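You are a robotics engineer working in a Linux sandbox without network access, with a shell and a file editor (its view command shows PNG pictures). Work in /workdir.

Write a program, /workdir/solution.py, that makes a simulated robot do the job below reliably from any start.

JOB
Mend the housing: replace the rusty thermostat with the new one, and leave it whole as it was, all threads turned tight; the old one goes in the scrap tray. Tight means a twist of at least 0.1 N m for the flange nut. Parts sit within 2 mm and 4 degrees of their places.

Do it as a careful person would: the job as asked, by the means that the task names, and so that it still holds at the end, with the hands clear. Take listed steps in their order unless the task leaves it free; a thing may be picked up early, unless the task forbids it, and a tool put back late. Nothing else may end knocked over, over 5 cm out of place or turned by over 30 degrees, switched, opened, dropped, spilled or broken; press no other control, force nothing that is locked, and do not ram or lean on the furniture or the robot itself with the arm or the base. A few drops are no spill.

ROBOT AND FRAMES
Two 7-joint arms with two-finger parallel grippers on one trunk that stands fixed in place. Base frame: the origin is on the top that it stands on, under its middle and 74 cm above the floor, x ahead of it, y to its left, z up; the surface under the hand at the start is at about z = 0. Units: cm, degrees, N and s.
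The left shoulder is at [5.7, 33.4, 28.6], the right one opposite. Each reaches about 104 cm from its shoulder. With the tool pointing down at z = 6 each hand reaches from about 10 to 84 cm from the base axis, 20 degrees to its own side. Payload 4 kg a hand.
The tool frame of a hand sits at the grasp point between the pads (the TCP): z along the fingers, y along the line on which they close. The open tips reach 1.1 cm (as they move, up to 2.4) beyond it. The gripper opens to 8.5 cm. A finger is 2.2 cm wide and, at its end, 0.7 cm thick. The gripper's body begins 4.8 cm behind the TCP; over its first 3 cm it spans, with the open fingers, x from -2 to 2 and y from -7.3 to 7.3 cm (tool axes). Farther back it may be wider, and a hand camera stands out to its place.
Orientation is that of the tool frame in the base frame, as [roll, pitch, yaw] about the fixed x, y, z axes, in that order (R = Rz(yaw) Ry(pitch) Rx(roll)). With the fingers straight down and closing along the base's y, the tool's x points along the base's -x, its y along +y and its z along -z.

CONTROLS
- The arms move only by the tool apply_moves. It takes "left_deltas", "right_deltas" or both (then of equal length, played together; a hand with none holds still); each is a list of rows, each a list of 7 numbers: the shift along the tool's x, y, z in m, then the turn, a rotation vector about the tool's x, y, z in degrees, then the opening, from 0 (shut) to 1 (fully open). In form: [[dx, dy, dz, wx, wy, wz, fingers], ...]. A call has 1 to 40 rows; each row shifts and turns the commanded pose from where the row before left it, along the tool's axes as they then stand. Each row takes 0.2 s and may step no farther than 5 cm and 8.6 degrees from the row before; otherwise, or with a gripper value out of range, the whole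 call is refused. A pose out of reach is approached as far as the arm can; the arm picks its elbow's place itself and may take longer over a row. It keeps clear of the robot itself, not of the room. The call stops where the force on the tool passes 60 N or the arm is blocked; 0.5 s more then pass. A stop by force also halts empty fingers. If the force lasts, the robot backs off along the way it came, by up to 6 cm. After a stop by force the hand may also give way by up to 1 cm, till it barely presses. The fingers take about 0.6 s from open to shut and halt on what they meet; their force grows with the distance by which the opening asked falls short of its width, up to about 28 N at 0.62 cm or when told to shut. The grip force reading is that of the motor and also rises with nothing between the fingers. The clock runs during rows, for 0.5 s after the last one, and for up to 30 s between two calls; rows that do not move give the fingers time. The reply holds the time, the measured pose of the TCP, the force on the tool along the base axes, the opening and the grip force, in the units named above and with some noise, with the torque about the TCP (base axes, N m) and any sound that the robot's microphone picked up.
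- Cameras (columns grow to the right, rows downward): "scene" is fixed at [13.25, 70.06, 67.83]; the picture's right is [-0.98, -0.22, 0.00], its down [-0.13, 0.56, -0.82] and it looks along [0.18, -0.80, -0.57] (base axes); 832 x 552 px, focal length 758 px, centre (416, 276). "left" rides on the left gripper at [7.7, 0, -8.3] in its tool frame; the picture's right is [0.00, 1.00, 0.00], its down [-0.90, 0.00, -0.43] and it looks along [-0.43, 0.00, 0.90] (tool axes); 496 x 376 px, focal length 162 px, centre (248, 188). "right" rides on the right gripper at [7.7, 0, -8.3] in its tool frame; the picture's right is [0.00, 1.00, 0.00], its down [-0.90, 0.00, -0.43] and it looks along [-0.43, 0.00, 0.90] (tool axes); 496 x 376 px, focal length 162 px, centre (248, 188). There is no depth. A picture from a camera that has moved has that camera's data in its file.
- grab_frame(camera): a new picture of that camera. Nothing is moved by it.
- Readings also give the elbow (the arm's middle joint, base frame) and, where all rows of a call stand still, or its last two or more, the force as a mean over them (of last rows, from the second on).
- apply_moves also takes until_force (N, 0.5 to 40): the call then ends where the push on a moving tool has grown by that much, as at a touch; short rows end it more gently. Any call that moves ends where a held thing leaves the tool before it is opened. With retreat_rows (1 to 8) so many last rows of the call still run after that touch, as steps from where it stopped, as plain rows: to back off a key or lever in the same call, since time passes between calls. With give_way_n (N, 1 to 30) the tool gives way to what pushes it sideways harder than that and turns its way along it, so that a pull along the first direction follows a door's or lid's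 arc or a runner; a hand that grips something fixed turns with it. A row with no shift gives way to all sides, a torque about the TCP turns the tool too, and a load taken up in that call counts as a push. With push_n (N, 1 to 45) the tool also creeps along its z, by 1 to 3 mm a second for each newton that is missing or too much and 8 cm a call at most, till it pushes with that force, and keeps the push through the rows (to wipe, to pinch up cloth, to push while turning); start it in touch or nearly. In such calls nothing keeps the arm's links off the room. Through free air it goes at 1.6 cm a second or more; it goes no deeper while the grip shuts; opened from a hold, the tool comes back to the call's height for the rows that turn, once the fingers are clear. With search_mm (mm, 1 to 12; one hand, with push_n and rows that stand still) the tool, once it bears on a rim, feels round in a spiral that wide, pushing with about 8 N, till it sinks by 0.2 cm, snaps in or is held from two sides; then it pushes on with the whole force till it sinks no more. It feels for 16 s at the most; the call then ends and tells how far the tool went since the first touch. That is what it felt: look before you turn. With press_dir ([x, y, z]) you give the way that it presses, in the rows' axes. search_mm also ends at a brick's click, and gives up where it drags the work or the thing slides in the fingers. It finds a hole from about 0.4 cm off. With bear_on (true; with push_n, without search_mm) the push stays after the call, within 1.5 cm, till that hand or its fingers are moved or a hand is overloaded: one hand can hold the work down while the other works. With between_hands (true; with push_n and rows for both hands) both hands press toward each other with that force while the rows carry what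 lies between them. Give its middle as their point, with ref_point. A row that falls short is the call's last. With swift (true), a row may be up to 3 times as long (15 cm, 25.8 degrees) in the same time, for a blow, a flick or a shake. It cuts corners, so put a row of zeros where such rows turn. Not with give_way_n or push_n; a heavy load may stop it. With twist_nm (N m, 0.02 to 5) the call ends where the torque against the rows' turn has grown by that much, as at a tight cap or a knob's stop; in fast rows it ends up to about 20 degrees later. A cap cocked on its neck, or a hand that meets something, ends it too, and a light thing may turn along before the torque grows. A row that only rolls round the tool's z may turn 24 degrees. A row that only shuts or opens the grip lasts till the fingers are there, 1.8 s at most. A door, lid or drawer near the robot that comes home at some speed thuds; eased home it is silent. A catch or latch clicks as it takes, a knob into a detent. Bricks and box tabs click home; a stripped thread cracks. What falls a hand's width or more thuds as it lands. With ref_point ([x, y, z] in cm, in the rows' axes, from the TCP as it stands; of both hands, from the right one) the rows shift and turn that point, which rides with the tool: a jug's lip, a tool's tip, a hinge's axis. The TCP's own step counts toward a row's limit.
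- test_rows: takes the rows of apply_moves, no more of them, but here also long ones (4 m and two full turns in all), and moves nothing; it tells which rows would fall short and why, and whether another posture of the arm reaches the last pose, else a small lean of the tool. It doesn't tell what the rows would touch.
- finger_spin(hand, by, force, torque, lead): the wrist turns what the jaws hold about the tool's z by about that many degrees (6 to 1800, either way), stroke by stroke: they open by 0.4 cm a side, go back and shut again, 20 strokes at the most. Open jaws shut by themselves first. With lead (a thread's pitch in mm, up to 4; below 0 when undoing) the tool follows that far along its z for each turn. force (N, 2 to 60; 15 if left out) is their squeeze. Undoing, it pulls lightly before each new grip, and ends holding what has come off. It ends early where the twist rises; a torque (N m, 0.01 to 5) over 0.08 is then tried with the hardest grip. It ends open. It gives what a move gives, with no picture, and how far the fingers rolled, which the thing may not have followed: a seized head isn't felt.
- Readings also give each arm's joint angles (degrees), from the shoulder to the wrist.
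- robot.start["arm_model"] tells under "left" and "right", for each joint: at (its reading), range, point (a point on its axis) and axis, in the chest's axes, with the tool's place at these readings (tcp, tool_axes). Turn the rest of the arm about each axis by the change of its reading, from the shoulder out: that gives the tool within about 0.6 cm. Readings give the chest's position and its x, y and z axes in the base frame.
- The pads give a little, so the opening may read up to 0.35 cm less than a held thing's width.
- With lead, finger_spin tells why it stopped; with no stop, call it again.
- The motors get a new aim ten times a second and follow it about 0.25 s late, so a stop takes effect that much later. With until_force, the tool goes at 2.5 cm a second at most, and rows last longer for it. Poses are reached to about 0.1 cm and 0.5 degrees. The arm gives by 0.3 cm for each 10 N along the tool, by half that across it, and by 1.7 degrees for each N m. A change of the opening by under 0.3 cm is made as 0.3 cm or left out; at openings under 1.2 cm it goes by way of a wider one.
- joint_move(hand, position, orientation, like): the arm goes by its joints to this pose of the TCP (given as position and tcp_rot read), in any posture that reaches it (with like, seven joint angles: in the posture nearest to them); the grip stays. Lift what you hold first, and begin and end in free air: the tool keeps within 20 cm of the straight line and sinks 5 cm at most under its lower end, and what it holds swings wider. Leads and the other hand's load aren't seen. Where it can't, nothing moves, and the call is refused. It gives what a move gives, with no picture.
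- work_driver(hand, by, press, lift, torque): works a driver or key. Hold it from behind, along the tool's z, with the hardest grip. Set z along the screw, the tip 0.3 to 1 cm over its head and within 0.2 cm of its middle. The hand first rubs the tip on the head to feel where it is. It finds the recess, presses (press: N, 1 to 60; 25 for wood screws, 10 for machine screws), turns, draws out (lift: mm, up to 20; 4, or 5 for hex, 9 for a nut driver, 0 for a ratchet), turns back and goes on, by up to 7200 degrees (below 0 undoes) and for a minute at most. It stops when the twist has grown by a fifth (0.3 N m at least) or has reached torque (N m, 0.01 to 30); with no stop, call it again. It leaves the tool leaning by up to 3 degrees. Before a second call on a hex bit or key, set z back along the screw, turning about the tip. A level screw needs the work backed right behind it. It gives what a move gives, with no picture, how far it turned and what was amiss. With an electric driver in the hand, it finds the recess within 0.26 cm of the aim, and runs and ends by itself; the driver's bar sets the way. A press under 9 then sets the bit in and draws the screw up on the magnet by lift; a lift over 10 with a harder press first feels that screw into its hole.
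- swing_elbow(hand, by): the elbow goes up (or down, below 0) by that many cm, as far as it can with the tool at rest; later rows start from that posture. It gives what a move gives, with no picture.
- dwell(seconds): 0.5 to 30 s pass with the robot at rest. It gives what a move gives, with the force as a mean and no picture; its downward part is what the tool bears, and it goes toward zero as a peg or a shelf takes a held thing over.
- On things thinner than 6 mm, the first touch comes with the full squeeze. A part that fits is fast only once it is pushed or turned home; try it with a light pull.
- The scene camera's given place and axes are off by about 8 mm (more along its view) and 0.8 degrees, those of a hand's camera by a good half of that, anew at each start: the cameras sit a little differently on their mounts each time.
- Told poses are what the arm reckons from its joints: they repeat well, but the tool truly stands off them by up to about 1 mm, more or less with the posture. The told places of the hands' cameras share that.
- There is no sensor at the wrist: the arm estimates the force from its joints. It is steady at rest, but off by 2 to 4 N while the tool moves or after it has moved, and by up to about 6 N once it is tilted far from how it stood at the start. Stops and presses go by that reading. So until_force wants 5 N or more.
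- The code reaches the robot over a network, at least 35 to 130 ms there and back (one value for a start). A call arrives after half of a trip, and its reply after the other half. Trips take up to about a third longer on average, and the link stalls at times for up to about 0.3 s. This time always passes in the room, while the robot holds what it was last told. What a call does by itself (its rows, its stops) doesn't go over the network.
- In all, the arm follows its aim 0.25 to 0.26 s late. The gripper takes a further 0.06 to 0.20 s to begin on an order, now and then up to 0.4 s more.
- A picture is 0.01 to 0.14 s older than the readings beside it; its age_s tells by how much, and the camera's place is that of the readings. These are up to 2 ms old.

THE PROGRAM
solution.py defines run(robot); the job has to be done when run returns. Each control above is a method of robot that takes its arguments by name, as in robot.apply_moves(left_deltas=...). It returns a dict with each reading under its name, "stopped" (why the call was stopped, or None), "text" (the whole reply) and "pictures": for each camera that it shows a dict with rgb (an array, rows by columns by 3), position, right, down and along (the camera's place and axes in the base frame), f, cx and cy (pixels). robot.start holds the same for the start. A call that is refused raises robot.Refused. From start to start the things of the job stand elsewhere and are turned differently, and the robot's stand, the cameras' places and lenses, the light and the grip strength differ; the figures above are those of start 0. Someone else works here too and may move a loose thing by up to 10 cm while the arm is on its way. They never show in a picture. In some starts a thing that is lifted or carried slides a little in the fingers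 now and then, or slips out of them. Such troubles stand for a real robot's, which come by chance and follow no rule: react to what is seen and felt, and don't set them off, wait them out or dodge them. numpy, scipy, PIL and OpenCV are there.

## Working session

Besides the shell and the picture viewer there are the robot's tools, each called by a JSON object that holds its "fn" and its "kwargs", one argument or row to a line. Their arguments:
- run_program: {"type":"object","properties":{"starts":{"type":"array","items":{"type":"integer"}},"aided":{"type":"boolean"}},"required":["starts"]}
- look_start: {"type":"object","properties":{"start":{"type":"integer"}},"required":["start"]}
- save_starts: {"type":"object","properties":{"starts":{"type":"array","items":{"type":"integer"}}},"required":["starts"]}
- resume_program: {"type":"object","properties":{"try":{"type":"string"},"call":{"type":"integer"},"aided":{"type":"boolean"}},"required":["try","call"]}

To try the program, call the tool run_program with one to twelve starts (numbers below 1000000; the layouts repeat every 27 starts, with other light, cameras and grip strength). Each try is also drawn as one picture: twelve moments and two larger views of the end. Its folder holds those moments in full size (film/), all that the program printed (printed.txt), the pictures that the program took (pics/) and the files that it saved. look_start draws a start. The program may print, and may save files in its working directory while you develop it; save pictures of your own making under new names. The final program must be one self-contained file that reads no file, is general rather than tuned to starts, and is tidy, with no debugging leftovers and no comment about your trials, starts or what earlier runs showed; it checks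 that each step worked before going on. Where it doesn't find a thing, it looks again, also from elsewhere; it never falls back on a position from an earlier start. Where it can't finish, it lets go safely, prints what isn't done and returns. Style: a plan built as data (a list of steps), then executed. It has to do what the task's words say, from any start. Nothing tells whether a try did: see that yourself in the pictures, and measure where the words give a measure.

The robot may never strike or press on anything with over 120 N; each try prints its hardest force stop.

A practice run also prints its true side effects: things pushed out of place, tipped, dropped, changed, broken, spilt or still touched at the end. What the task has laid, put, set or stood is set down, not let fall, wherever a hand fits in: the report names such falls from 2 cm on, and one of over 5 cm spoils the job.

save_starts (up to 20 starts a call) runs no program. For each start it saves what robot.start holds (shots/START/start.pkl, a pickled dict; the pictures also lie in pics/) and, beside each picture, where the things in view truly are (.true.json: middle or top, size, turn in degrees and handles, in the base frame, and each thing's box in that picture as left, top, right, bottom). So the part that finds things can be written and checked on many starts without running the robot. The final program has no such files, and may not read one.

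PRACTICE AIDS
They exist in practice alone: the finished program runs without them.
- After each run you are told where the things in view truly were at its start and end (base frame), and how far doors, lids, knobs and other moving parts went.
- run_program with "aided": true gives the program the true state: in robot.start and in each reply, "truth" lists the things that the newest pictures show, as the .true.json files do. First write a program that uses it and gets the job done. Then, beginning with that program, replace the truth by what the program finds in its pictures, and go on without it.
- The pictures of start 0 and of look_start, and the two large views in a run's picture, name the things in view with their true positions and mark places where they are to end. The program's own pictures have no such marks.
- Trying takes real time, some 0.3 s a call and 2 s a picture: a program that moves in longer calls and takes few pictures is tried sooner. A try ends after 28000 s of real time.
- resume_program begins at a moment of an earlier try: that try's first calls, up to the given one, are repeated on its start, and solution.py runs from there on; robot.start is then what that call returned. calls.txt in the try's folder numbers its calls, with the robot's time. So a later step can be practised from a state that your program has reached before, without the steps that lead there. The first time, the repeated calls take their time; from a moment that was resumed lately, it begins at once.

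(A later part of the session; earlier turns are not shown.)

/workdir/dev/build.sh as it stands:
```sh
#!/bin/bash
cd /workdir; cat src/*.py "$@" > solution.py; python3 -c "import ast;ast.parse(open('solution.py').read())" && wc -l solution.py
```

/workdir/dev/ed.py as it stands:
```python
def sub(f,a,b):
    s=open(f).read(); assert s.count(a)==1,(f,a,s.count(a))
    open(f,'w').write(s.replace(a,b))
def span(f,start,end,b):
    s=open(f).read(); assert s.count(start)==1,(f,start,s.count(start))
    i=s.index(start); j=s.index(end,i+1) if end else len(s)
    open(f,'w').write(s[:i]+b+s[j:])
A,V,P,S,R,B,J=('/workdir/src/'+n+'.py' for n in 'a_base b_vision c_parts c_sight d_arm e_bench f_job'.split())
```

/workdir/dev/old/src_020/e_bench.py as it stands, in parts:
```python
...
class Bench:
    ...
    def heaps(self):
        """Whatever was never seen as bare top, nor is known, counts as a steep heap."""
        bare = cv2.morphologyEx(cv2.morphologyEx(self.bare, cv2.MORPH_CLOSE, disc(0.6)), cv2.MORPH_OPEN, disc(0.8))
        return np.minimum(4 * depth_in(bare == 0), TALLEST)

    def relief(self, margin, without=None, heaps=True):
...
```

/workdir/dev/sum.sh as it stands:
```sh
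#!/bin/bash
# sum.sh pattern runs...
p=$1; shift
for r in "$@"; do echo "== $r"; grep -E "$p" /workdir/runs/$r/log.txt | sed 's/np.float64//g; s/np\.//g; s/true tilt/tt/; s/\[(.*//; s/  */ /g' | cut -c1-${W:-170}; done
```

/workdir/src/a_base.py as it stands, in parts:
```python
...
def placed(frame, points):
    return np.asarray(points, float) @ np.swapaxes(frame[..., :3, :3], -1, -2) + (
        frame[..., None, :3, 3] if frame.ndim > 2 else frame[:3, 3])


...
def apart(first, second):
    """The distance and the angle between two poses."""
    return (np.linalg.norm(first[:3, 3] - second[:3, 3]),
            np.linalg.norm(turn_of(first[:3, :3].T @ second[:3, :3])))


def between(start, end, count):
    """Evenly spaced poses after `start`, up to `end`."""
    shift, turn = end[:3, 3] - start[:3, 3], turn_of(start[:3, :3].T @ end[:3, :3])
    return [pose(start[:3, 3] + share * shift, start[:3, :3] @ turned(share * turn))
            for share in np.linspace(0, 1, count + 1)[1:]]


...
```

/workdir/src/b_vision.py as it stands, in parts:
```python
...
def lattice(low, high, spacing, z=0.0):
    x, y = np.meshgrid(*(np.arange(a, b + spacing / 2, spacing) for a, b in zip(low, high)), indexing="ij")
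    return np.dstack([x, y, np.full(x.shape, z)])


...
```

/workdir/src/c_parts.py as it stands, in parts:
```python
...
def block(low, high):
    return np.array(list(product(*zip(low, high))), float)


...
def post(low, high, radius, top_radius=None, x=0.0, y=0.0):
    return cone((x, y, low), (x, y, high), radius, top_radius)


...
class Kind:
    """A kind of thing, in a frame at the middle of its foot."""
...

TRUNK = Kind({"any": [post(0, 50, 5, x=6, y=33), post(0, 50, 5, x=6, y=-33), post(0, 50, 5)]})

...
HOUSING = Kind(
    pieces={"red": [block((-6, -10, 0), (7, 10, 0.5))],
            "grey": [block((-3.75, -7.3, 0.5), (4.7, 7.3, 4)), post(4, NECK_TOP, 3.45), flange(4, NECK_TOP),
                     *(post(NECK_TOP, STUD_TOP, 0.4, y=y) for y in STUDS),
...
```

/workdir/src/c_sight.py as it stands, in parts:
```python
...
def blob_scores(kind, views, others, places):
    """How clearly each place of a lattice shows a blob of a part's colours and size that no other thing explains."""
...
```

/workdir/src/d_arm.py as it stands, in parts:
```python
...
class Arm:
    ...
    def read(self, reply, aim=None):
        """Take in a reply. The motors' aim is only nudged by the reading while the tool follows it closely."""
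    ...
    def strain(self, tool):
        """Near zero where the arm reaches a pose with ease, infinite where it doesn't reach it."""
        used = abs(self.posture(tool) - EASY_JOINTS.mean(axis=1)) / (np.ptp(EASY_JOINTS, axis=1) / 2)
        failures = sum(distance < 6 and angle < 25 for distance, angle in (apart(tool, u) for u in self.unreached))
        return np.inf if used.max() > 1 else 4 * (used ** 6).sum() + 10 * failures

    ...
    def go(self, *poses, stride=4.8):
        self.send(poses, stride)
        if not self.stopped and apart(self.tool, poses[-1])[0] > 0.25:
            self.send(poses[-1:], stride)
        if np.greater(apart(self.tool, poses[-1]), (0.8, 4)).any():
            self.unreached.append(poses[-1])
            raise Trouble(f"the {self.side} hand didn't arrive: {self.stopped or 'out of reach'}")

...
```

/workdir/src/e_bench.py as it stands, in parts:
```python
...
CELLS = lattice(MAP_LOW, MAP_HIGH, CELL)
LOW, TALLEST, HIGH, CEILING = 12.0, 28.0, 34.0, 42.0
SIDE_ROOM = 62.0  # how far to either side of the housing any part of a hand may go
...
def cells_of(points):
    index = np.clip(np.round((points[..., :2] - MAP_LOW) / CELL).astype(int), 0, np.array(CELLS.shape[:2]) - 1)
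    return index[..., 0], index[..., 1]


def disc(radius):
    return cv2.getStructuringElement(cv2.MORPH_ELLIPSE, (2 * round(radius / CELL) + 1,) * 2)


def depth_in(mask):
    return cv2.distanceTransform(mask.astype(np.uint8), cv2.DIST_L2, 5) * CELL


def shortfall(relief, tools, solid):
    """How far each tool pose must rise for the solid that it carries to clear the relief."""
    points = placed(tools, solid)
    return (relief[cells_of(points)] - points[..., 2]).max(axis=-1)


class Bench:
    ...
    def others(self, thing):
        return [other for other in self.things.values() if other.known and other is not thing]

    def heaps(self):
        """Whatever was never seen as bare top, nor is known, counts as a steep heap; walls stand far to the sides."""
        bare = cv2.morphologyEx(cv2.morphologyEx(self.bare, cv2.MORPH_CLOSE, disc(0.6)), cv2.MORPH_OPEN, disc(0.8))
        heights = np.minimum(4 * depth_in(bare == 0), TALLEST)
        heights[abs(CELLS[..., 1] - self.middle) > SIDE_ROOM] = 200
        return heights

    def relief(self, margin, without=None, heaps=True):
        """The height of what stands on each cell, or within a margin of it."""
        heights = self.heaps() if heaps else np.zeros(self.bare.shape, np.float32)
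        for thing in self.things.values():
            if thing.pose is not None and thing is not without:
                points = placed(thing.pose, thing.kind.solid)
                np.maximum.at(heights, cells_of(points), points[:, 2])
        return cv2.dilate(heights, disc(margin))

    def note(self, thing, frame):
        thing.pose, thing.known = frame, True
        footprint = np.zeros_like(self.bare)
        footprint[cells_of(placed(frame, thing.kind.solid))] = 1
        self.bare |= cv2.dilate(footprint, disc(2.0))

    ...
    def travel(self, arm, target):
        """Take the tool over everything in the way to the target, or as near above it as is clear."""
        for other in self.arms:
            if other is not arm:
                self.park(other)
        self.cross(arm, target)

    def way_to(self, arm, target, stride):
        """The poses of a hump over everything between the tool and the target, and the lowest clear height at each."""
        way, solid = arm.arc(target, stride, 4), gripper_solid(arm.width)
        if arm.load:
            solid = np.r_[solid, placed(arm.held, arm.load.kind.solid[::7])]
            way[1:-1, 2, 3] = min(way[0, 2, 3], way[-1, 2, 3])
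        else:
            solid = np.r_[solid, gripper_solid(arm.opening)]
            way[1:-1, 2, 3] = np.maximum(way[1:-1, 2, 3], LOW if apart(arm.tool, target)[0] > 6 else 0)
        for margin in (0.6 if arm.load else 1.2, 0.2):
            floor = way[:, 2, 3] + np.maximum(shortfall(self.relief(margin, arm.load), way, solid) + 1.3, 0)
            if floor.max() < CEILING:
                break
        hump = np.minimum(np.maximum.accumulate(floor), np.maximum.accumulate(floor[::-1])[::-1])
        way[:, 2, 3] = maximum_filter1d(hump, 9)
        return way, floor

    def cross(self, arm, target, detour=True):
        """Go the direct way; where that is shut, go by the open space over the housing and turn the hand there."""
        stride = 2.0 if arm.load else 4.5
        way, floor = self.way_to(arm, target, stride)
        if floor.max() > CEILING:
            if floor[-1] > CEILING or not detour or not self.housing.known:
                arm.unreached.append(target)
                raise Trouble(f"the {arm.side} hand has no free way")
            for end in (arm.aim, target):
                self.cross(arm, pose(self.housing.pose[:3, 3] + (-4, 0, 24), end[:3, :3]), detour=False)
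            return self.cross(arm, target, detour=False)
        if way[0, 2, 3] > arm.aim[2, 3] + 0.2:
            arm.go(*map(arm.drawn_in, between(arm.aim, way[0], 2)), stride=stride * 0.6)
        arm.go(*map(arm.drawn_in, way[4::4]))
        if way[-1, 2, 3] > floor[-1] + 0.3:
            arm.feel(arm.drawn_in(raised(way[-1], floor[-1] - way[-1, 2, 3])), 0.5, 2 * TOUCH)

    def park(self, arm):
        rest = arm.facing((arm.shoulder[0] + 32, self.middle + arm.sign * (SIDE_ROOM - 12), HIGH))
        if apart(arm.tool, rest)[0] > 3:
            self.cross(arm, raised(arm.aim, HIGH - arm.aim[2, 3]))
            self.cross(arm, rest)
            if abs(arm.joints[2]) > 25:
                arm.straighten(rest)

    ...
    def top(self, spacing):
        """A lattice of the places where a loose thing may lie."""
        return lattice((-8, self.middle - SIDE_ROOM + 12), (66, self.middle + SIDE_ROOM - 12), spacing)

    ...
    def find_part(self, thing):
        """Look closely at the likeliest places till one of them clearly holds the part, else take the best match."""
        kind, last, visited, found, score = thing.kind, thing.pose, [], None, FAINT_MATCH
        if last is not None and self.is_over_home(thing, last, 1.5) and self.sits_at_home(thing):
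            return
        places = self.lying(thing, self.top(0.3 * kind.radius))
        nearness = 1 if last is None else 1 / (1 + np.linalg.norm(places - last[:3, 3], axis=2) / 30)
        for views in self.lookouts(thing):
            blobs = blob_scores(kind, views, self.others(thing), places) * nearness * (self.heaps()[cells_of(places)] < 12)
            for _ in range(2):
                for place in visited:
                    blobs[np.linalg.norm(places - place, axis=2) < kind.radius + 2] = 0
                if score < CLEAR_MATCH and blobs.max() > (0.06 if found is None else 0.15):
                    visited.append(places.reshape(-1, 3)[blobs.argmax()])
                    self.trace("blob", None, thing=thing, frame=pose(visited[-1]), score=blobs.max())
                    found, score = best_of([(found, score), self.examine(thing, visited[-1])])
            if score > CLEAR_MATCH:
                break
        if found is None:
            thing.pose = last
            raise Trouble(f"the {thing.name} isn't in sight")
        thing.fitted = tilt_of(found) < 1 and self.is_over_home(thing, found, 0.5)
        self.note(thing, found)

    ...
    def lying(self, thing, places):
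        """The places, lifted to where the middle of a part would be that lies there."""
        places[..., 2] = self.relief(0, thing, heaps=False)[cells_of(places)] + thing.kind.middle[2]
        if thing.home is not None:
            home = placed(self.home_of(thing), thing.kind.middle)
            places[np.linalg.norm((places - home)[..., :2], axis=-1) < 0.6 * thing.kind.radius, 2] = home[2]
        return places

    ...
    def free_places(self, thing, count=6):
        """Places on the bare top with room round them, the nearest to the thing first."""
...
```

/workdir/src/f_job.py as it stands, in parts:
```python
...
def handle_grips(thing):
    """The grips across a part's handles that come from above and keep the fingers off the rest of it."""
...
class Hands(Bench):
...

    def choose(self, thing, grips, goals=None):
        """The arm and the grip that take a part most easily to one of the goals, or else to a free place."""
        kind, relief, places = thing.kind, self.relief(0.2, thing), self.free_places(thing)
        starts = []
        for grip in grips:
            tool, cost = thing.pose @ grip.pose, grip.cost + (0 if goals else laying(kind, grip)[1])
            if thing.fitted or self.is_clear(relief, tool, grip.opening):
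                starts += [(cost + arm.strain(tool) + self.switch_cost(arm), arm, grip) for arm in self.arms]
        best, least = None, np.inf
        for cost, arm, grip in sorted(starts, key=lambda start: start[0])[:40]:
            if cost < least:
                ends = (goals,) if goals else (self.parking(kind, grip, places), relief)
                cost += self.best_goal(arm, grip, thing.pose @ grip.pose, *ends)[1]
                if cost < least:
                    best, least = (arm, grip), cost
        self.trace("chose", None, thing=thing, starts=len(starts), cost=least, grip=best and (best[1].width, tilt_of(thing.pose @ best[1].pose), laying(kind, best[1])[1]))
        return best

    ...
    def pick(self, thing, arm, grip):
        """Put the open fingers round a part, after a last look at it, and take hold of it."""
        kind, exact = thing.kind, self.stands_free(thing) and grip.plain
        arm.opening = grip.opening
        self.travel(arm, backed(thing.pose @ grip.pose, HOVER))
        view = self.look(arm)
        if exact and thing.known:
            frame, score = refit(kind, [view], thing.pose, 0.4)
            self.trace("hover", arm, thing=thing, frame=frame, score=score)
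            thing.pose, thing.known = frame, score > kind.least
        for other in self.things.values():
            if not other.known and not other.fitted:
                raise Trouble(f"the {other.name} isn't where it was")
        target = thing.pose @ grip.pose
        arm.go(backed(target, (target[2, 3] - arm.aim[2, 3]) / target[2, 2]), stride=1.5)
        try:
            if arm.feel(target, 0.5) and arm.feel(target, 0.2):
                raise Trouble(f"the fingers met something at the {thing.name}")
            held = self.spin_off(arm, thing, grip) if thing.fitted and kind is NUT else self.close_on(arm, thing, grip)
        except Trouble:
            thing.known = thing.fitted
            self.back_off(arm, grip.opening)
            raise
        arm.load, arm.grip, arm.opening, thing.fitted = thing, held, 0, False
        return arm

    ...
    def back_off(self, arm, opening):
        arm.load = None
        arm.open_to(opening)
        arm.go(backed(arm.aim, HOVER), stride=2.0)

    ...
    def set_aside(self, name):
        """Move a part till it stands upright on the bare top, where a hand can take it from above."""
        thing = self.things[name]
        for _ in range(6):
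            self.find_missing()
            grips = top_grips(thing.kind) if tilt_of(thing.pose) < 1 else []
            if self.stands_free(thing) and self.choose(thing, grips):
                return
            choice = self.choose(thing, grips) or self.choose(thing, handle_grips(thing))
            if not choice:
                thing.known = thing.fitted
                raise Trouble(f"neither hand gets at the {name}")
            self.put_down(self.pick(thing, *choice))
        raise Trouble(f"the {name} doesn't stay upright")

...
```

```bash
cd /workdir && cp -r src dev/old/src_022 && sed -n 316,334p src/f_job.py && cat > /tmp/e1.py <<'EOF'
exec(open('/workdir/dev/ed.py').read())
sub(P,'''TRUNK = Kind({"any": [post(0, 50, 5, x=6, y=33), post(0, 50, 5, x=6, y=-33), post(0, 50, 5)]})''',
'''TRUNK = Kind({"any": [post(0, 50, 8, x=6, y=33), post(0, 50, 8, x=6, y=-33), post(0, 50, 5)]})''')
sub(P,'''[block((-6, -10, 0), (7, 10, 0.5))],
            "grey": [block((-3.75, -7.3, 0.5), (4.7, 7.3, 4)), post''','''[block((-6, -10, 0), (7, 10, 0.6))],
            "grey": [block((-4.0, -7.3, 0.6), (4.6, 7.3, 4.4)), post''')
sub(B,'''        heights = np.minimum(4 * depth_in(bare == 0), TALLEST)
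        heights[abs(CELLS[..., 1] - self.middle) > SIDE_ROOM] = 200
        return heights
''','''        return np.minimum(4 * depth_in(bare == 0), TALLEST)
''')
sub(B,'''counts as a steep heap; walls stand far to the sides."""''','''counts as a steep heap."""''')
span(B,'''        """The height of what stands on each cell, or within a margin of it."""''','''    def note(''','''        """The height of what stands on each cell or within a margin of it; the trunk and the far sides are walls."""
        heights = self.heaps() if heaps else np.zeros(self.bare.shape, np.float32)
        for thing in self.things.values():
            if thing.pose is not None and thing is not without:
                points = placed(thing.pose, thing.kind.solid)
                np.maximum.at(heights, cells_of(points), points[:, 2])
        heights[(heights > CEILING) | (abs(CELLS[..., 1] - self.middle) > SIDE_ROOM)] = WALL
        return (cv2.dilate if margin >= 0 else cv2.erode)(heights, disc(abs(margin)))

''')
sub(B,'''LOW, TALLEST, HIGH, CEILING = 12.0, 28.0, 34.0, 42.0''','''LOW, TALLEST, HIGH, CEILING, WALL = 12.0, 28.0, 34.0, 42.0, 200.0''')
sub(B,'''        for margin in (0.6 if arm.load else 1.2, 0.2):
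            floor = way[:, 2, 3] + np.maximum(shortfall(self.relief(margin, arm.load), way, solid) + 1.3, 0)
''','''        leaving = np.linalg.norm(way[:, :2, 3] - way[0, :2, 3], axis=1) < min(3.0, apart(way[0], way[-1])[0] / 2)
        for margin in (0.6 if arm.load else 1.2, 0.2):
            floor = way[:, 2, 3] + np.maximum(shortfall(self.relief(margin, arm.load), way, solid) + 1.3, 0)
            floor[leaving & (floor > CEILING) & (floor[0] > CEILING)] = way[0, 2, 3]
''')
sub(B,'''        if way[0, 2, 3] > arm.aim[2, 3] + 0.2:
            arm.go(*map(arm.drawn_in, between(arm.aim, way[0], 2)), stride=stride * 0.6)
        arm.go(*map(arm.drawn_in, way[4::4]))
''','''        if way[0, 2, 3] > arm.aim[2, 3] + 0.2:
            arm.go(*map(arm.drawn_in, between(arm.aim, way[0], 2)), stride=stride * 0.6)
        arm.go(*map(arm.drawn_in, way[4::4]))
''')
sub(B,'''                self.park(other)
        self.cross(arm, target)
''','''                self.park(other)
        try:
            self.cross(arm, target)
        except Trouble:
            if arm.load or not self.has_lost_track():
                arm.unreached.append(target)
            raise
''') if False else None
sub(B,'''lattice((-8, self.middle''','''lattice((4, self.middle''')
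sub(B,'''            blobs = blob_scores(kind, views, self.others(thing), places) * nearness * (self.heaps()[cells_of(places)] < 12)
''','''            in_the_open = self.relief(2.0, thing)[cells_of(places)] < 20
            blobs = blob_scores(kind, views, self.others(thing), places) * nearness * in_the_open
''')
sub(B,'''        places[..., 2] = self.relief(0, thing, heaps=False)[cells_of(places)] + thing.kind.middle[2]
''','''        under = self.relief(0.3 * thing.kind.radius, thing, heaps=False)[cells_of(places)]
        places[..., 2] = np.minimum(under, TALLEST) + thing.kind.middle[2]
''')
sub(J,'''    def choose(self, thing, grips, goals=None):''','''    def choose(self, thing, grips, goals=None, margin=0.2):''')
sub(J,'''        kind, relief, places = thing.kind, self.relief(0.2, thing), self.free_places(thing)''','''        kind, relief, places = thing.kind, self.relief(margin, thing), self.free_places(thing)''')
sub(J,'''            choice = self.choose(thing, grips) or self.choose(thing, handle_grips(thing))
''','''            choice = (self.choose(thing, grips) or self.choose(thing, handle_grips(thing))
                      or self.choose(thing, grips + handle_grips(thing), margin=-0.4))
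''')
sub(J,'''            thing.known = thing.fitted
            self.back_off(arm, grip.opening)
''','''            thing.known = thing.fitted
            arm.unreached.append(target)
            self.back_off(arm, grip.opening)
''')
EOF
python3 /tmp/e1.py && dev/build.sh dev/harness.py && cat dev/dry.py | head -40
```

```text
            self.check_hold(arm)
        raise Trouble(f"the {arm.load.name} doesn't catch its thread")

    def tighten(self, arm, nut):
        """Spin the nut down its whole thread, till it twice holds the torque without turning on; then snug it."""
        stops, total = 0, 0.0
        for _ in range(8):
            rolled = arm.spin(1800, force=20, torque=SEATED_NM)
            self.trace("spun", arm, thing=nut, rolled=rolled)
            if arm.width < NUT_FLANGE:
                raise Trouble(f"the {nut.name} is no longer on its stud")
            total += rolled
            stops = "torque asked" in arm.stopped and (stops + 1 if rolled < 60 else 1)
            if stops == 2 and total < LEAST_RUN:
                raise Trouble(f"the {nut.name} jams before it is down")
            if stops == 2:
                arm.spin(40, force=20, torque=SNUG_NM)
                return
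        raise Trouble(f"the {nut.name} doesn't get tight")
1643 solution.py
import pickle,time,os
src=''.join(open(f'/workdir/src/{f}').read() for f in sorted(os.listdir('/workdir/src')))
exec(src)
np.set_printoptions(precision=2,suppress=True,linewidth=200)
class R: start=pickle.load(open('/workdir/shots/0/start.pkl','rb'))
Job.trace=lambda self,tag,arm,**k: print('   ',tag,{a:b for a,b in k.items() if a not in('thing',)})
def make():
    job=Job(R,[Thing("trunk", TRUNK, fitted=True, pose=pose(), known=True),
        Thing("housing", HOUSING, fitted=True),
        Thing("leaflet", LEAFLET, fitted=True),
        Thing("tray", TRAY),
        Thing("outlet", OUTLET, standing((0, 0, NECK_TOP)), fitted=True),
        Thing("rusty thermostat", RUSTY, standing((0, 0, SEAT_Z), 90), fitted=True),
        Thing("new thermostat", THERMOSTAT, standing((0, 0, SEAT_Z), 90)),
        Thing("first nut", NUT, standing((0, STUD_Y, NECK_TOP + BOSS_HEIGHT)), fitted=True),
        Thing("second nut", NUT, standing((0, -STUD_Y, NECK_TOP + BOSS_HEIGHT)), fitted=True)])
    job.bare[:]=1
    job.place_housing(standing((36,6,0)))
    job.note(job.things['leaflet'],standing((64,5,0)))
    job.note(job.things['tray'],standing((28,-22,0),20))
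    job.note(job.things['new thermostat'],standing((25,30,0),20))
    return job
if __name__=='__main__':
  job=make()
  for n in ('first nut','outlet','rusty thermostat'):
    t=time.time(); th=job.things[n]
    c=job.choose(th,top_grips(th.kind)); print(n,c[0].side,time.time()-t, job.free_places(th))
  for n in ('first nut','new thermostat','outlet'):
    th=job.things[n]; th.fitted=False
    for turns in th.kind.rests():
      for turn in turns[:1]+turns[len(turns)//2:len(turns)//2+1][:len(turns)>1]:
        for yaw in (0,90,200):
            f=standing((20,10,0),yaw)@pose(turn=turn)@pose(-th.kind.middle)
            f=raised(f,-placed(f,th.kind.corners)[:,2].min())
            job.note(th,f); t=time.time()
            g=handle_grips(th); t1=time.time()-t
            print(n,'tilt',round(tilt_of(f)),'yaw',yaw,len(g),'grips',round(t1,1),end='')
            job.choose(th,g); print('      ',round(time.time()-t,1))
    th.pose=None; th.known=False
```

```bash
cd /workdir && cat > /tmp/e2.py <<'EOF'
exec(open('/workdir/dev/ed.py').read())
sub(R,'''        failures = sum(distance < 6 and angle < 25 for distance, angle in (apart(tool, u) for u in self.unreached))
''','''        failures = sum(np.hypot(*(tool - failed)[:2, 3]) < 6 and apart(tool, failed)[1] < 25 for failed in self.unreached)
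''')
EOF
python3 /tmp/e2.py && dev/build.sh dev/harness.py && timeout 500 python3 dev/dry.py 2>&1 | cut -c1-170 | head -24
```

```text
1643 solution.py
    chose {'starts': 12, 'cost': np.float64(4.365458471960362), 'grip': (1.28, np.float64(180.0), np.float64(0.0))}
first nut right 0.1535193920135498 [array([32., 23.,  0.]), array([40., 23.,  0.]), array([23., 11.,  0.]), array([36., 24.,  0.]), array([23.,  7.,  0.]), array([23., 15
    chose {'starts': 4, 'cost': np.float64(4.802042918063509), 'grip': (3.0, np.float64(180.0), np.float64(0.0))}
outlet right 0.08566570281982422 [array([19.,  6.,  0.]), array([19.,  2.,  0.]), array([19., 10.,  0.]), array([19., -2.,  0.]), array([19., 14.,  0.]), array([20., -7.,
    chose {'starts': 4, 'cost': np.float64(4.106595635857855), 'grip': (1.2, np.float64(180.0), np.float64(0.0))}
rusty thermostat right 0.08318901062011719 [array([22.,  6.,  0.]), array([22.,  2.,  0.]), array([22., 10.,  0.]), array([22., -2.,  0.]), array([22., 14.,  0.]), array(
first nut tilt 99 yaw 0 28 grips 0.0    chose {'starts': 56, 'cost': np.float64(26.521897718594836), 'grip': (1.7, np.float64(169.993686628649), np.float64(21.02494435089
       0.2
first nut tilt 99 yaw 90 28 grips 0.0    chose {'starts': 48, 'cost': np.float64(26.116721458491888), 'grip': (1.7, np.float64(169.993686628649), np.float64(21.0249443508
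       0.2
first nut tilt 99 yaw 200 28 grips 0.0    chose {'starts': 48, 'cost': np.float64(27.529712826354608), 'grip': (1.4, np.float64(173.2100422775297), np.float64(16.58333333
       0.2
first nut tilt 99 yaw 0 28 grips 0.0    chose {'starts': 56, 'cost': np.float64(25.791204552098854), 'grip': (1.7, np.float64(169.993686628649), np.float64(21.02494435089
       0.2
first nut tilt 99 yaw 90 28 grips 0.0    chose {'starts': 48, 'cost': np.float64(26.862559766320604), 'grip': (1.7, np.float64(169.993686628649), np.float64(21.0249443508
       0.2
first nut tilt 99 yaw 200 28 grips 0.0    chose {'starts': 48, 'cost': np.float64(27.50899296937957), 'grip': (1.4, np.float64(173.2100422775297), np.float64(16.583333333
       0.2
first nut tilt 0 yaw 0 864 grips 0.1    chose {'starts': 1292, 'cost': np.float64(2.715461790662592), 'grip': (1.4, np.float64(180.0), np.float64(0.0))}
       0.7
first nut tilt 0 yaw 90 864 grips 0.1    chose {'starts': 1292, 'cost': np.float64(2.7154617906625944), 'grip': (1.4, np.float64(180.0), np.float64(0.0))}
       0.7
first nut tilt 0 yaw 200 864 grips 0.1    chose {'starts': 1296, 'cost': np.float64(2.79879456482047), 'grip': (1.4, np.float64(180.0), np.float64(0.0))}
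       0.7
```

{"fn": "run_program", "kwargs": {
  "starts": [51,52,53,54,55,56,57,58,59,60,61,62]
}}

```text
start 51: the program ran to its end; ended at 1185 s after 291 calls; force stops 0; side effects: none; picture: runs/025_start51/film.png
truly, at the start (base frame, cm): new thermostat middle [29.1, 15.2, 2.3], turned -126.0 degrees; water outlet middle [29.8, 1.0, 11.5], turned -90.0 degrees; flange nut middle [31.0, 5.8, 10.5], turned -90.0 degrees; flange nut middle [31.0, -3.8, 10.5], turned -90.0 degrees; scrap tray top [20.5, -18.3, 0.4], turned -50.0 degrees; leaflet middle [59.3, -4.8, 13.3], turned -84.0 degrees; scrap tray middle [20.5, -18.3, 1.5], turned -50.0 degrees
truly, at the end (base frame, cm): water outlet middle [29.8, 0.9, 11.5], turned -90.0 degrees; flange nut middle [31.0, 5.8, 10.5], turned -82.0 degrees; flange nut middle [31.0, -3.8, 10.5], turned 51.0 degrees; rusty thermostat middle [21.0, -18.0, 2.7], turned -109.0 degrees; scrap tray top [20.5, -18.3, 0.4], turned -50.0 degrees; rust loosener can middle [70.2, -41.0, 11.0], turned -95.0 degrees; thread seal bottle middle [69.0, -53.5, 8.7], turned -81.0 degrees
To take the second nut off: the second nut slipped out.
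To lift the outlet off: the outlet slipped out.
end 1185.0 s, 291 calls, 71 pictures, cpu 18

start 52: the program ran to its end; ended at 1138 s after 243 calls; force stops 0; side effects: none; picture: runs/025_start52/film.png
truly, at the start (base frame, cm): new thermostat middle [24.6, 15.9, 2.3], turned -135.0 degrees; water outlet middle [29.8, 1.0, 11.5], turned -90.0 degrees; flange nut middle [31.0, 5.8, 10.5], turned -90.0 degrees; flange nut middle [31.0, -3.8, 10.5], turned -90.0 degrees; scrap tray top [19.9, -20.2, 0.4], turned -113.0 degrees; leaflet middle [53.3, 7.8, 13.3], turned -81.0 degrees; scrap tray middle [19.9, -20.2, 1.5], turned -113.0 degrees
truly, at the end (base frame, cm): water outlet middle [29.8, 1.1, 11.5], turned -90.0 degrees; flange nut middle [31.0, -3.8, 10.5], turned -37.0 degrees; rusty thermostat middle [20.1, -19.7, 2.7], turned -114.0 degrees; scrap tray top [19.9, -20.2, 0.4], turned -113.0 degrees; rust loosener can middle [70.2, -41.0, 11.0], turned -95.0 degrees
end 1138.2 s, 243 calls, 54 pictures, cpu 10

start 53: the program ran to its end; ended at 1559 s after 280 calls; force stops 0; side effects: none; picture: runs/025_start53/film.png
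truly, at the start (base frame, cm): new thermostat middle [22.4, 0.8, 2.3], turned 98.0 degrees; water outlet middle [34.8, 6.0, 11.5], turned -90.0 degrees; flange nut middle [36.0, 10.8, 10.5], turned -90.0 degrees; flange nut middle [36.0, 1.2, 10.5], turned -90.0 degrees; scrap tray top [41.3, -15.9, 0.4], turned -93.0 degrees; leaflet middle [53.1, 17.3, 13.3], turned -84.0 degrees; scrap tray middle [41.3, -15.9, 1.5], turned -93.0 degrees
truly, at the end (base frame, cm): water outlet middle [34.9, 6.0, 11.5], turned -90.0 degrees; flange nut middle [36.0, 10.8, 10.5], turned 37.0 degrees; flange nut middle [36.0, 1.2, 10.5], turned -14.0 degrees; rusty thermostat middle [41.2, -15.6, 2.7], turned -106.0 degrees; scrap tray top [41.3, -15.9, 0.4], turned -93.0 degrees; scrap tray middle [41.3, -15.9, 1.5], turned -93.0 degrees
To screw the first nut on: the first nut doesn't show at its place.
end 1559.0 s, 280 calls, 61 pictures, cpu 10

start 54: the program ran to its end; ended at 1148 s after 239 calls; force stops 0; side effects: none; picture: runs/025_start54/film.png
truly, at the start (base frame, cm): new thermostat middle [21.8, 13.7, 2.3], turned 158.0 degrees; water outlet middle [34.8, 6.0, 11.5], turned -90.0 degrees; flange nut middle [36.0, 10.8, 10.5], turned -90.0 degrees; flange nut middle [36.0, 1.2, 10.5], turned -90.0 degrees; scrap tray top [20.0, -13.0, 0.4], turned -105.0 degrees; leaflet middle [65.0, 2.7, 13.3], turned -98.0 degrees; scrap tray middle [20.0, -13.0, 1.5], turned -105.0 degrees; rust loosener can middle [75.2, -36.0, 11.0], turned -95.0 degrees
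truly, at the end (base frame, cm): new thermostat middle [36.1, 6.1, 7.0], turned 90.0 degrees; water outlet middle [34.8, 6.1, 11.5], turned -90.0 degrees; flange nut middle [36.0, 10.8, 10.5], turned -52.0 degrees; flange nut middle [36.0, 1.2, 10.5], turned -39.0 degrees; rusty thermostat middle [20.6, -12.4, 2.7], turned -120.0 degrees; scrap tray top [20.0, -13.0, 0.4], turned -105.0 degrees; rust loosener can middle [75.2, -36.0, 11.0], turned -95.0 degrees; thread seal bottle middle [74.0, -48.5, 8.7], turned -81.0 degrees
end 1147.5 s, 239 calls, 54 pictures, cpu 9

start 55: the program ran to its end; ended at 640 s after 161 calls; force stops 0; side effects: none; picture: runs/025_start55/film.png
truly, at the start (base frame, cm): new thermostat middle [22.9, 22.5, 2.3], turned 118.0 degrees; water outlet middle [29.8, 11.0, 11.5], turned -90.0 degrees; flange nut middle [31.0, 15.8, 10.5], turned -90.0 degrees; flange nut middle [31.0, 6.2, 10.5], turned -90.0 degrees; scrap tray top [16.5, -6.2, 0.4], turned -62.0 degrees; leaflet middle [51.1, 6.5, 13.3], turned -95.0 degrees
truly, at the end (base frame, cm): new thermostat middle [20.8, 31.0, 2.3], turned 117.0 degrees; water outlet middle [34.9, 31.4, 4.0], turned -120.0 degrees; flange nut middle [18.0, 15.0, 0.6], turned -30.0 degrees; flange nut middle [19.0, 9.0, 0.6], turned 0.0 degrees; rusty thermostat middle [16.7, -5.7, 2.7], turned -76.0 degrees; scrap tray top [16.5, -6.2, 0.4], turned -62.0 degrees
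To seat the new thermostat: the fingers didn't close on the new thermostat.
To seat the new thermostat: the right hand has no free way.
To seat the new thermostat: the right hand has no free way.
To seat the new thermostat: the right hand has no free way.
To seat the new thermostat: the right hand has no free way.
To seat the new thermostat: the right hand has no free way.
To seat the new thermostat: the right hand has no free way.
To seat the new thermostat: the right hand has no free way.
Not done: seat the new thermostat; put the outlet back; screw the first nut on; screw the second nut on; see that the rusty thermostat is still in the tray
end 639.5 s, 161 calls, 43 pictures, cpu 10

start 56: the program ran to its end; ended at 1175 s after 249 calls; force stops 0; side effects: none; picture: runs/025_start56/film.png
truly, at the start (base frame, cm): new thermostat middle [14.3, 18.4, 2.3], turned 171.0 degrees; water outlet middle [24.8, 1.0, 11.5], turned -90.0 degrees; flange nut middle [26.0, 5.8, 10.5], turned -90.0 degrees; flange nut middle [26.0, -3.8, 10.5], turned -90.0 degrees; scrap tray top [22.4, -27.3, 0.4], turned -111.0 degrees; leaflet middle [52.0, 11.0, 13.3], turned -71.0 degrees
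truly, at the end (base frame, cm): new thermostat middle [26.0, 0.9, 7.0], turned 90.0 degrees; water outlet middle [24.8, 0.9, 11.5], turned -90.0 degrees; flange nut middle [26.0, 5.8, 10.5], turned -25.0 degrees; flange nut middle [26.0, -3.8, 10.5], turned -39.0 degrees; rusty thermostat middle [22.7, -27.0, 2.7], turned -111.0 degrees; scrap tray top [22.4, -27.3, 0.4], turned -111.0 degrees; rust loosener can middle [65.2, -41.0, 11.0], turned -95.0 degrees; thread seal bottle middle [64.0, -53.5, 8.7], turned -81.0 degrees; scrap tray middle [22.4, -27.3, 1.5], turned -111.0 degrees
end 1175.0 s, 249 calls, 54 pictures, cpu 9

start 57: the program ran to its end; ended at 1195 s after 281 calls; force stops 0; side effects: none; picture: runs/025_start57/film.png
truly, at the start (base frame, cm): new thermostat middle [13.8, 24.1, 2.3], turned 107.0 degrees; water outlet middle [34.8, 6.0, 11.5], turned -90.0 degrees; flange nut middle [36.0, 10.8, 10.5], turned -90.0 degrees; flange nut middle [36.0, 1.2, 10.5], turned -90.0 degrees; scrap tray top [20.6, -17.3, 0.4], turned -57.0 degrees; leaflet middle [59.4, 6.5, 13.3], turned -99.0 degrees; scrap tray middle [20.6, -17.3, 1.5], turned -57.0 degrees
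truly, at the end (base frame, cm): water outlet middle [34.8, 6.0, 11.5], turned -90.0 degrees; flange nut middle [36.0, 10.8, 10.5], turned -19.0 degrees; flange nut middle [36.0, 1.2, 10.5], turned -36.0 degrees; rusty thermostat middle [21.0, -16.6, 2.7], turned -118.0 degrees; scrap tray top [20.6, -17.3, 0.4], turned -57.0 degrees; rust loosener can middle [75.2, -36.0, 11.0], turned -95.0 degrees; thread seal bottle middle [74.0, -48.5, 8.7], turned -81.0 degrees
end 1195.3 s, 281 calls, 62 pictures, cpu 13

start 58: the program ran to its end; ended at 1108 s after 237 calls; force stops 0; side effects: none; picture: runs/025_start58/film.png
truly, at the start (base frame, cm): new thermostat middle [29.6, 13.2, 2.3], turned 149.0 degrees; water outlet middle [34.8, -4.0, 11.5], turned -90.0 degrees; flange nut middle [36.0, 0.8, 10.5], turned -90.0 degrees; flange nut middle [36.0, -8.8, 10.5], turned -90.0 degrees; scrap tray top [19.7, 0.3, 0.4], turned 97.0 degrees; leaflet middle [64.1, 0.0, 13.3], turned -96.0 degrees; scrap tray middle [19.7, 0.3, 1.5], turned 97.0 degrees
truly, at the end (base frame, cm): new thermostat middle [36.0, -3.9, 7.0], turned 90.0 degrees; water outlet middle [34.8, -4.0, 11.5], turned -90.0 degrees; flange nut middle [36.0, 0.8, 10.5], turned -52.0 degrees; flange nut middle [36.0, -8.8, 10.5], turned -42.0 degrees; rusty thermostat middle [20.1, -0.1, 2.7], turned -70.0 degrees; scrap tray top [19.7, 0.3, 0.4], turned 97.0 degrees; rust loosener can middle [75.2, -46.0, 11.0], turned -95.0 degrees
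end 1107.6 s, 237 calls, 54 pictures, cpu 9

start 59: the program ran to its end; ended at 1180 s after 268 calls; force stops 0; side effects: none; picture: runs/025_start59/film.png
truly, at the start (base frame, cm): new thermostat middle [23.5, 21.6, 2.3], turned -115.0 degrees; water outlet middle [29.8, 11.0, 11.5], turned -90.0 degrees; flange nut middle [31.0, 15.8, 10.5], turned -90.0 degrees; flange nut middle [31.0, 6.2, 10.5], turned -90.0 degrees; scrap tray top [15.7, 4.2, 0.4], turned 142.0 degrees; leaflet middle [60.5, 10.6, 13.3], turned -76.0 degrees
truly, at the end (base frame, cm): new thermostat middle [31.1, 11.1, 7.0], turned -90.0 degrees; water outlet middle [29.8, 11.0, 11.5], turned -90.0 degrees; flange nut middle [31.0, 15.8, 10.5], turned 99.0 degrees; flange nut middle [31.0, 6.2, 10.5], turned -35.0 degrees; rusty thermostat middle [15.8, 4.0, 2.7], turned -68.0 degrees; scrap tray top [15.7, 4.2, 0.4], turned 142.0 degrees
To put the outlet back: the outlet isn't where it was.
end 1179.5 s, 268 calls, 64 pictures, cpu 15

start 60: the program ran to its end; ended at 1246 s after 326 calls; force stops 0; side effects: none; picture: runs/025_start60/film.png
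truly, at the start (base frame, cm): new thermostat middle [27.6, 16.7, 2.3], turned -65.0 degrees; water outlet middle [34.8, 1.0, 11.5], turned -90.0 degrees; flange nut middle [36.0, 5.8, 10.5], turned -90.0 degrees; flange nut middle [36.0, -3.8, 10.5], turned -90.0 degrees; scrap tray top [25.2, -12.8, 0.4], turned -74.0 degrees; leaflet middle [55.6, -12.7, 13.3], turned -96.0 degrees; scrap tray middle [25.2, -12.8, 1.5], turned -74.0 degrees
truly, at the end (base frame, cm): new thermostat middle [36.1, 1.0, 7.0], turned -90.0 degrees; water outlet middle [34.7, 1.1, 11.5], turned -90.0 degrees; flange nut middle [36.0, 5.8, 10.5], turned 96.0 degrees; flange nut middle [36.0, -3.8, 10.5], turned -69.0 degrees; rusty thermostat middle [25.6, -12.3, 2.7], turned -89.0 degrees; scrap tray top [25.2, -12.8, 0.4], turned -74.0 degrees; rust loosener can middle [75.2, -41.0, 11.0], turned -95.0 degrees; thread seal bottle middle [74.0, -53.5, 8.7], turned -81.0 degrees
To take the first nut off: the first nut slipped out.
To seat the new thermostat: the new thermostat slipped out.
To seat the new thermostat: the fingers didn't close on the new thermostat.
end 1246.0 s, 326 calls, 81 pictures, cpu 17

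start 61: the program ran to its end; ended at 1118 s after 241 calls; force stops 0; side effects: none; picture: runs/025_start61/film.png
truly, at the start (base frame, cm): new thermostat middle [30.4, 31.2, 2.3], turned -151.0 degrees; water outlet middle [29.8, 11.0, 11.5], turned -90.0 degrees; flange nut middle [31.0, 15.8, 10.5], turned -90.0 degrees; flange nut middle [31.0, 6.2, 10.5], turned -90.0 degrees; scrap tray top [36.0, -9.9, 0.4], turned -127.0 degrees; leaflet middle [59.2, 17.7, 13.3], turned -88.0 degrees; scrap tray middle [36.0, -9.9, 1.5], turned -127.0 degrees; rust loosener can middle [70.2, -31.0, 11.0], turned -95.0 degrees
truly, at the end (base frame, cm): new thermostat middle [31.0, 11.1, 7.0], turned -90.0 degrees; water outlet middle [29.8, 11.0, 11.5], turned -90.0 degrees; flange nut middle [31.0, 15.8, 10.5], turned -51.0 degrees; flange nut middle [31.0, 6.2, 10.5], turned -36.0 degrees; rusty thermostat middle [35.9, -9.4, 2.7], turned -112.0 degrees; scrap tray top [36.0, -9.9, 0.4], turned -127.0 degrees; scrap tray middle [36.0, -9.9, 1.5], turned -127.0 degrees
end 1118.3 s, 241 calls, 54 pictures, cpu 9

start 62: the program ran to its end; ended at 1325 s after 556 calls; force stops 0; side effects: stat bench stock0 tipped; stat bench stock1 tipped; stat bench stock1 was pushed out of place; stat bench stock0 was pushed out of place; picture: runs/025_start62/film.png
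truly, at the start (base frame, cm): new thermostat middle [45.7, 20.6, 2.3], turned 33.0 degrees; water outlet middle [34.8, 11.0, 11.5], turned -90.0 degrees; flange nut middle [36.0, 15.8, 10.5], turned -90.0 degrees; flange nut middle [36.0, 6.2, 10.5], turned -90.0 degrees; scrap tray top [38.9, -15.2, 0.4], turned -86.0 degrees; scrap tray middle [38.9, -15.2, 1.5], turned -86.0 degrees; leaflet middle [63.9, -2.1, 13.3], turned -90.0 degrees
truly, at the end (base frame, cm): new thermostat middle [45.7, 20.6, 2.3], turned 33.0 degrees; water outlet middle [21.9, 7.1, 4.0], turned -120.0 degrees; flange nut middle [40.0, 29.0, 0.6], turned -90.0 degrees; flange nut middle [24.6, -1.9, 0.6], turned -29.0 degrees; rusty thermostat middle [38.8, -14.6, 2.7], turned -117.0 degrees; scrap tray top [38.9, -15.2, 0.4], turned -86.0 degrees; scrap tray middle [38.9, -15.2, 1.5], turned -86.0 degrees
To take the second nut off: the second nut slipped out.
To seat the new thermostat: the new thermostat isn't where it was.
To seat the new thermostat: the new thermostat isn't where it was.
To seat the new thermostat: the new thermostat isn't where it was.
To seat the new thermostat: the new thermostat isn't where it was.
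To seat the new thermostat: the fingers met something at the new thermostat.
To seat the new thermostat: the new thermostat isn't in sight.
To seat the new thermostat: the new thermostat isn't in sight.
To seat the new thermostat: the new thermostat isn't in sight.
Not done: seat the new thermostat; put the outlet back; screw the first nut on; screw the second nut on; see that the rusty thermostat is still in the tray
end 1325.3 s, 556 calls, 179 pictures, cpu 49
```

```bash
cd /workdir && W=200 dev/sum.sh 'TROUBLE|MOVED|GONE|BLOB|EXAMINED|HOVER|CLOSED|CHOSE' 025_start55 | tail -32
```

```text
 577.2 #124 CHOSE outlet est [35.99 30.85 0. ] -30 tilt 0 {'starts': 4, 'cost': (6.594891061947117), 'grip': (3.0, (180.0), (0.0))}
 577.2 #124 CHOSE rusty thermostat est [31.01 11.08 4.7 ] 90 tilt 0 {'starts': 4, 'cost': (7.985814758213617), 'grip': (1.2, (180.0), (0.0))}
 587.5 #130 CLOSED r rusty thermostat est [31.01 11.08 4.7 ] 90 tilt 0 w 1.19 
 600.1 #139 CHOSE new thermostat est [22.93 22.57 0. ] 121 tilt 0 {'starts': 4, 'cost': (2.3552597591368376), 'grip': (1.2, (180.0), (0.0))}
 611.0 #146 CLOSED r new thermostat est [22.93 22.57 0. ] 121 tilt 0 w 0.0 
 611.0 #146 TROUBLE the fingers didn't close on the new thermostat []
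 622.1 #153 BLOB new thermostat est [20.93 30.51 1.98] -0 tilt 0 score 0.51 
 626.4 #156 TROUBLE the right hand has no free way []
 626.4 #156 TROUBLE the right hand has no free way []
 626.4 #156 TROUBLE the right hand has no free way []
 628.6 #158 EXAMINED new thermostat est [20.71 31.19 0. ] -46 tilt 0 score 0.88 {'views': 2}
 628.6 #158 CHOSE new thermostat est [20.92 31.1 0. ] -66 tilt 0 {'starts': 4, 'cost': (2.7367395056397523), 'grip': (1.2, (180.0), (0.0))}
 628.6 #158 CHOSE new thermostat est [20.92 31.1 0. ] -66 tilt 0 {'starts': 4, 'cost': (6.275830597876474), 'grip': (1.2, (180.0), (0.0))}
 628.6 #158 TROUBLE the right hand has no free way []
 628.6 #158 CHOSE new thermostat est [20.92 31.1 0. ] -66 tilt 0 {'starts': 4, 'cost': (3.9303936432103423), 'grip': (1.2, (180.0), (0.0))}
 628.6 #158 CHOSE new thermostat est [20.92 31.1 0. ] -66 tilt 0 {'starts': 4, 'cost': (10.255922693672268), 'grip': (1.2, (180.0), (0.0))}
 628.6 #158 TROUBLE the right hand has no free way []
 628.6 #158 CHOSE new thermostat est [20.92 31.1 0. ] -66 tilt 0 {'starts': 4, 'cost': (12.736739505639752), 'grip': (1.2, (180.0), (0.0))}
 628.6 #158 CHOSE new thermostat est [20.92 31.1 0. ] -66 tilt 0 {'starts': 4, 'cost': (16.275830597876475), 'grip': (1.2, (180.0), (0.0))}
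 628.6 #158 TROUBLE the right hand has no free way []
 628.6 #158 CHOSE new thermostat est [20.92 31.1 0. ] -66 tilt 0 {'starts': 4, 'cost': (13.930393643210342), 'grip': (1.2, (180.0), (0.0))}
 628.6 #158 CHOSE new thermostat est [20.92 31.1 0. ] -66 tilt 0 {'starts': 4, 'cost': (20.255922693672268), 'grip': (1.2, (180.0), (0.0))}
 628.6 #158 TROUBLE the right hand has no free way []
 628.6 #158 CHOSE new thermostat est [20.92 31.1 0. ] -66 tilt 0 {'starts': 4, 'cost': (22.736739505639754), 'grip': (1.2, (180.0), (0.0))}
 628.6 #158 CHOSE new thermostat est [20.92 31.1 0. ] -66 tilt 0 {'starts': 4, 'cost': (26.275830597876475), 'grip': (1.2, (180.0), (0.0))}
 628.6 #158 TROUBLE the right hand has no free way []
 628.6 #158 CHOSE new thermostat est [20.92 31.1 0. ] -66 tilt 0 {'starts': 4, 'cost': (23.930393643210344), 'grip': (1.2, (180.0), (0.0))}
 628.6 #158 CHOSE new thermostat est [20.92 31.1 0. ] -66 tilt 0 {'starts': 4, 'cost': (30.255922693672268), 'grip': (1.2, (180.0), (0.0))}
 628.6 #158 TROUBLE the right hand has no free way []
 628.6 #158 CHOSE new thermostat est [20.92 31.1 0. ] -66 tilt 0 {'starts': 4, 'cost': (32.736739505639754), 'grip': (1.2, (180.0), (0.0))}
 628.6 #158 CHOSE new thermostat est [20.92 31.1 0. ] -66 tilt 0 {'starts': 4, 'cost': (36.27583059787647), 'grip': (1.2, (180.0), (0.0))}
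 628.6 #158 TROUBLE the right hand has no free way []
```

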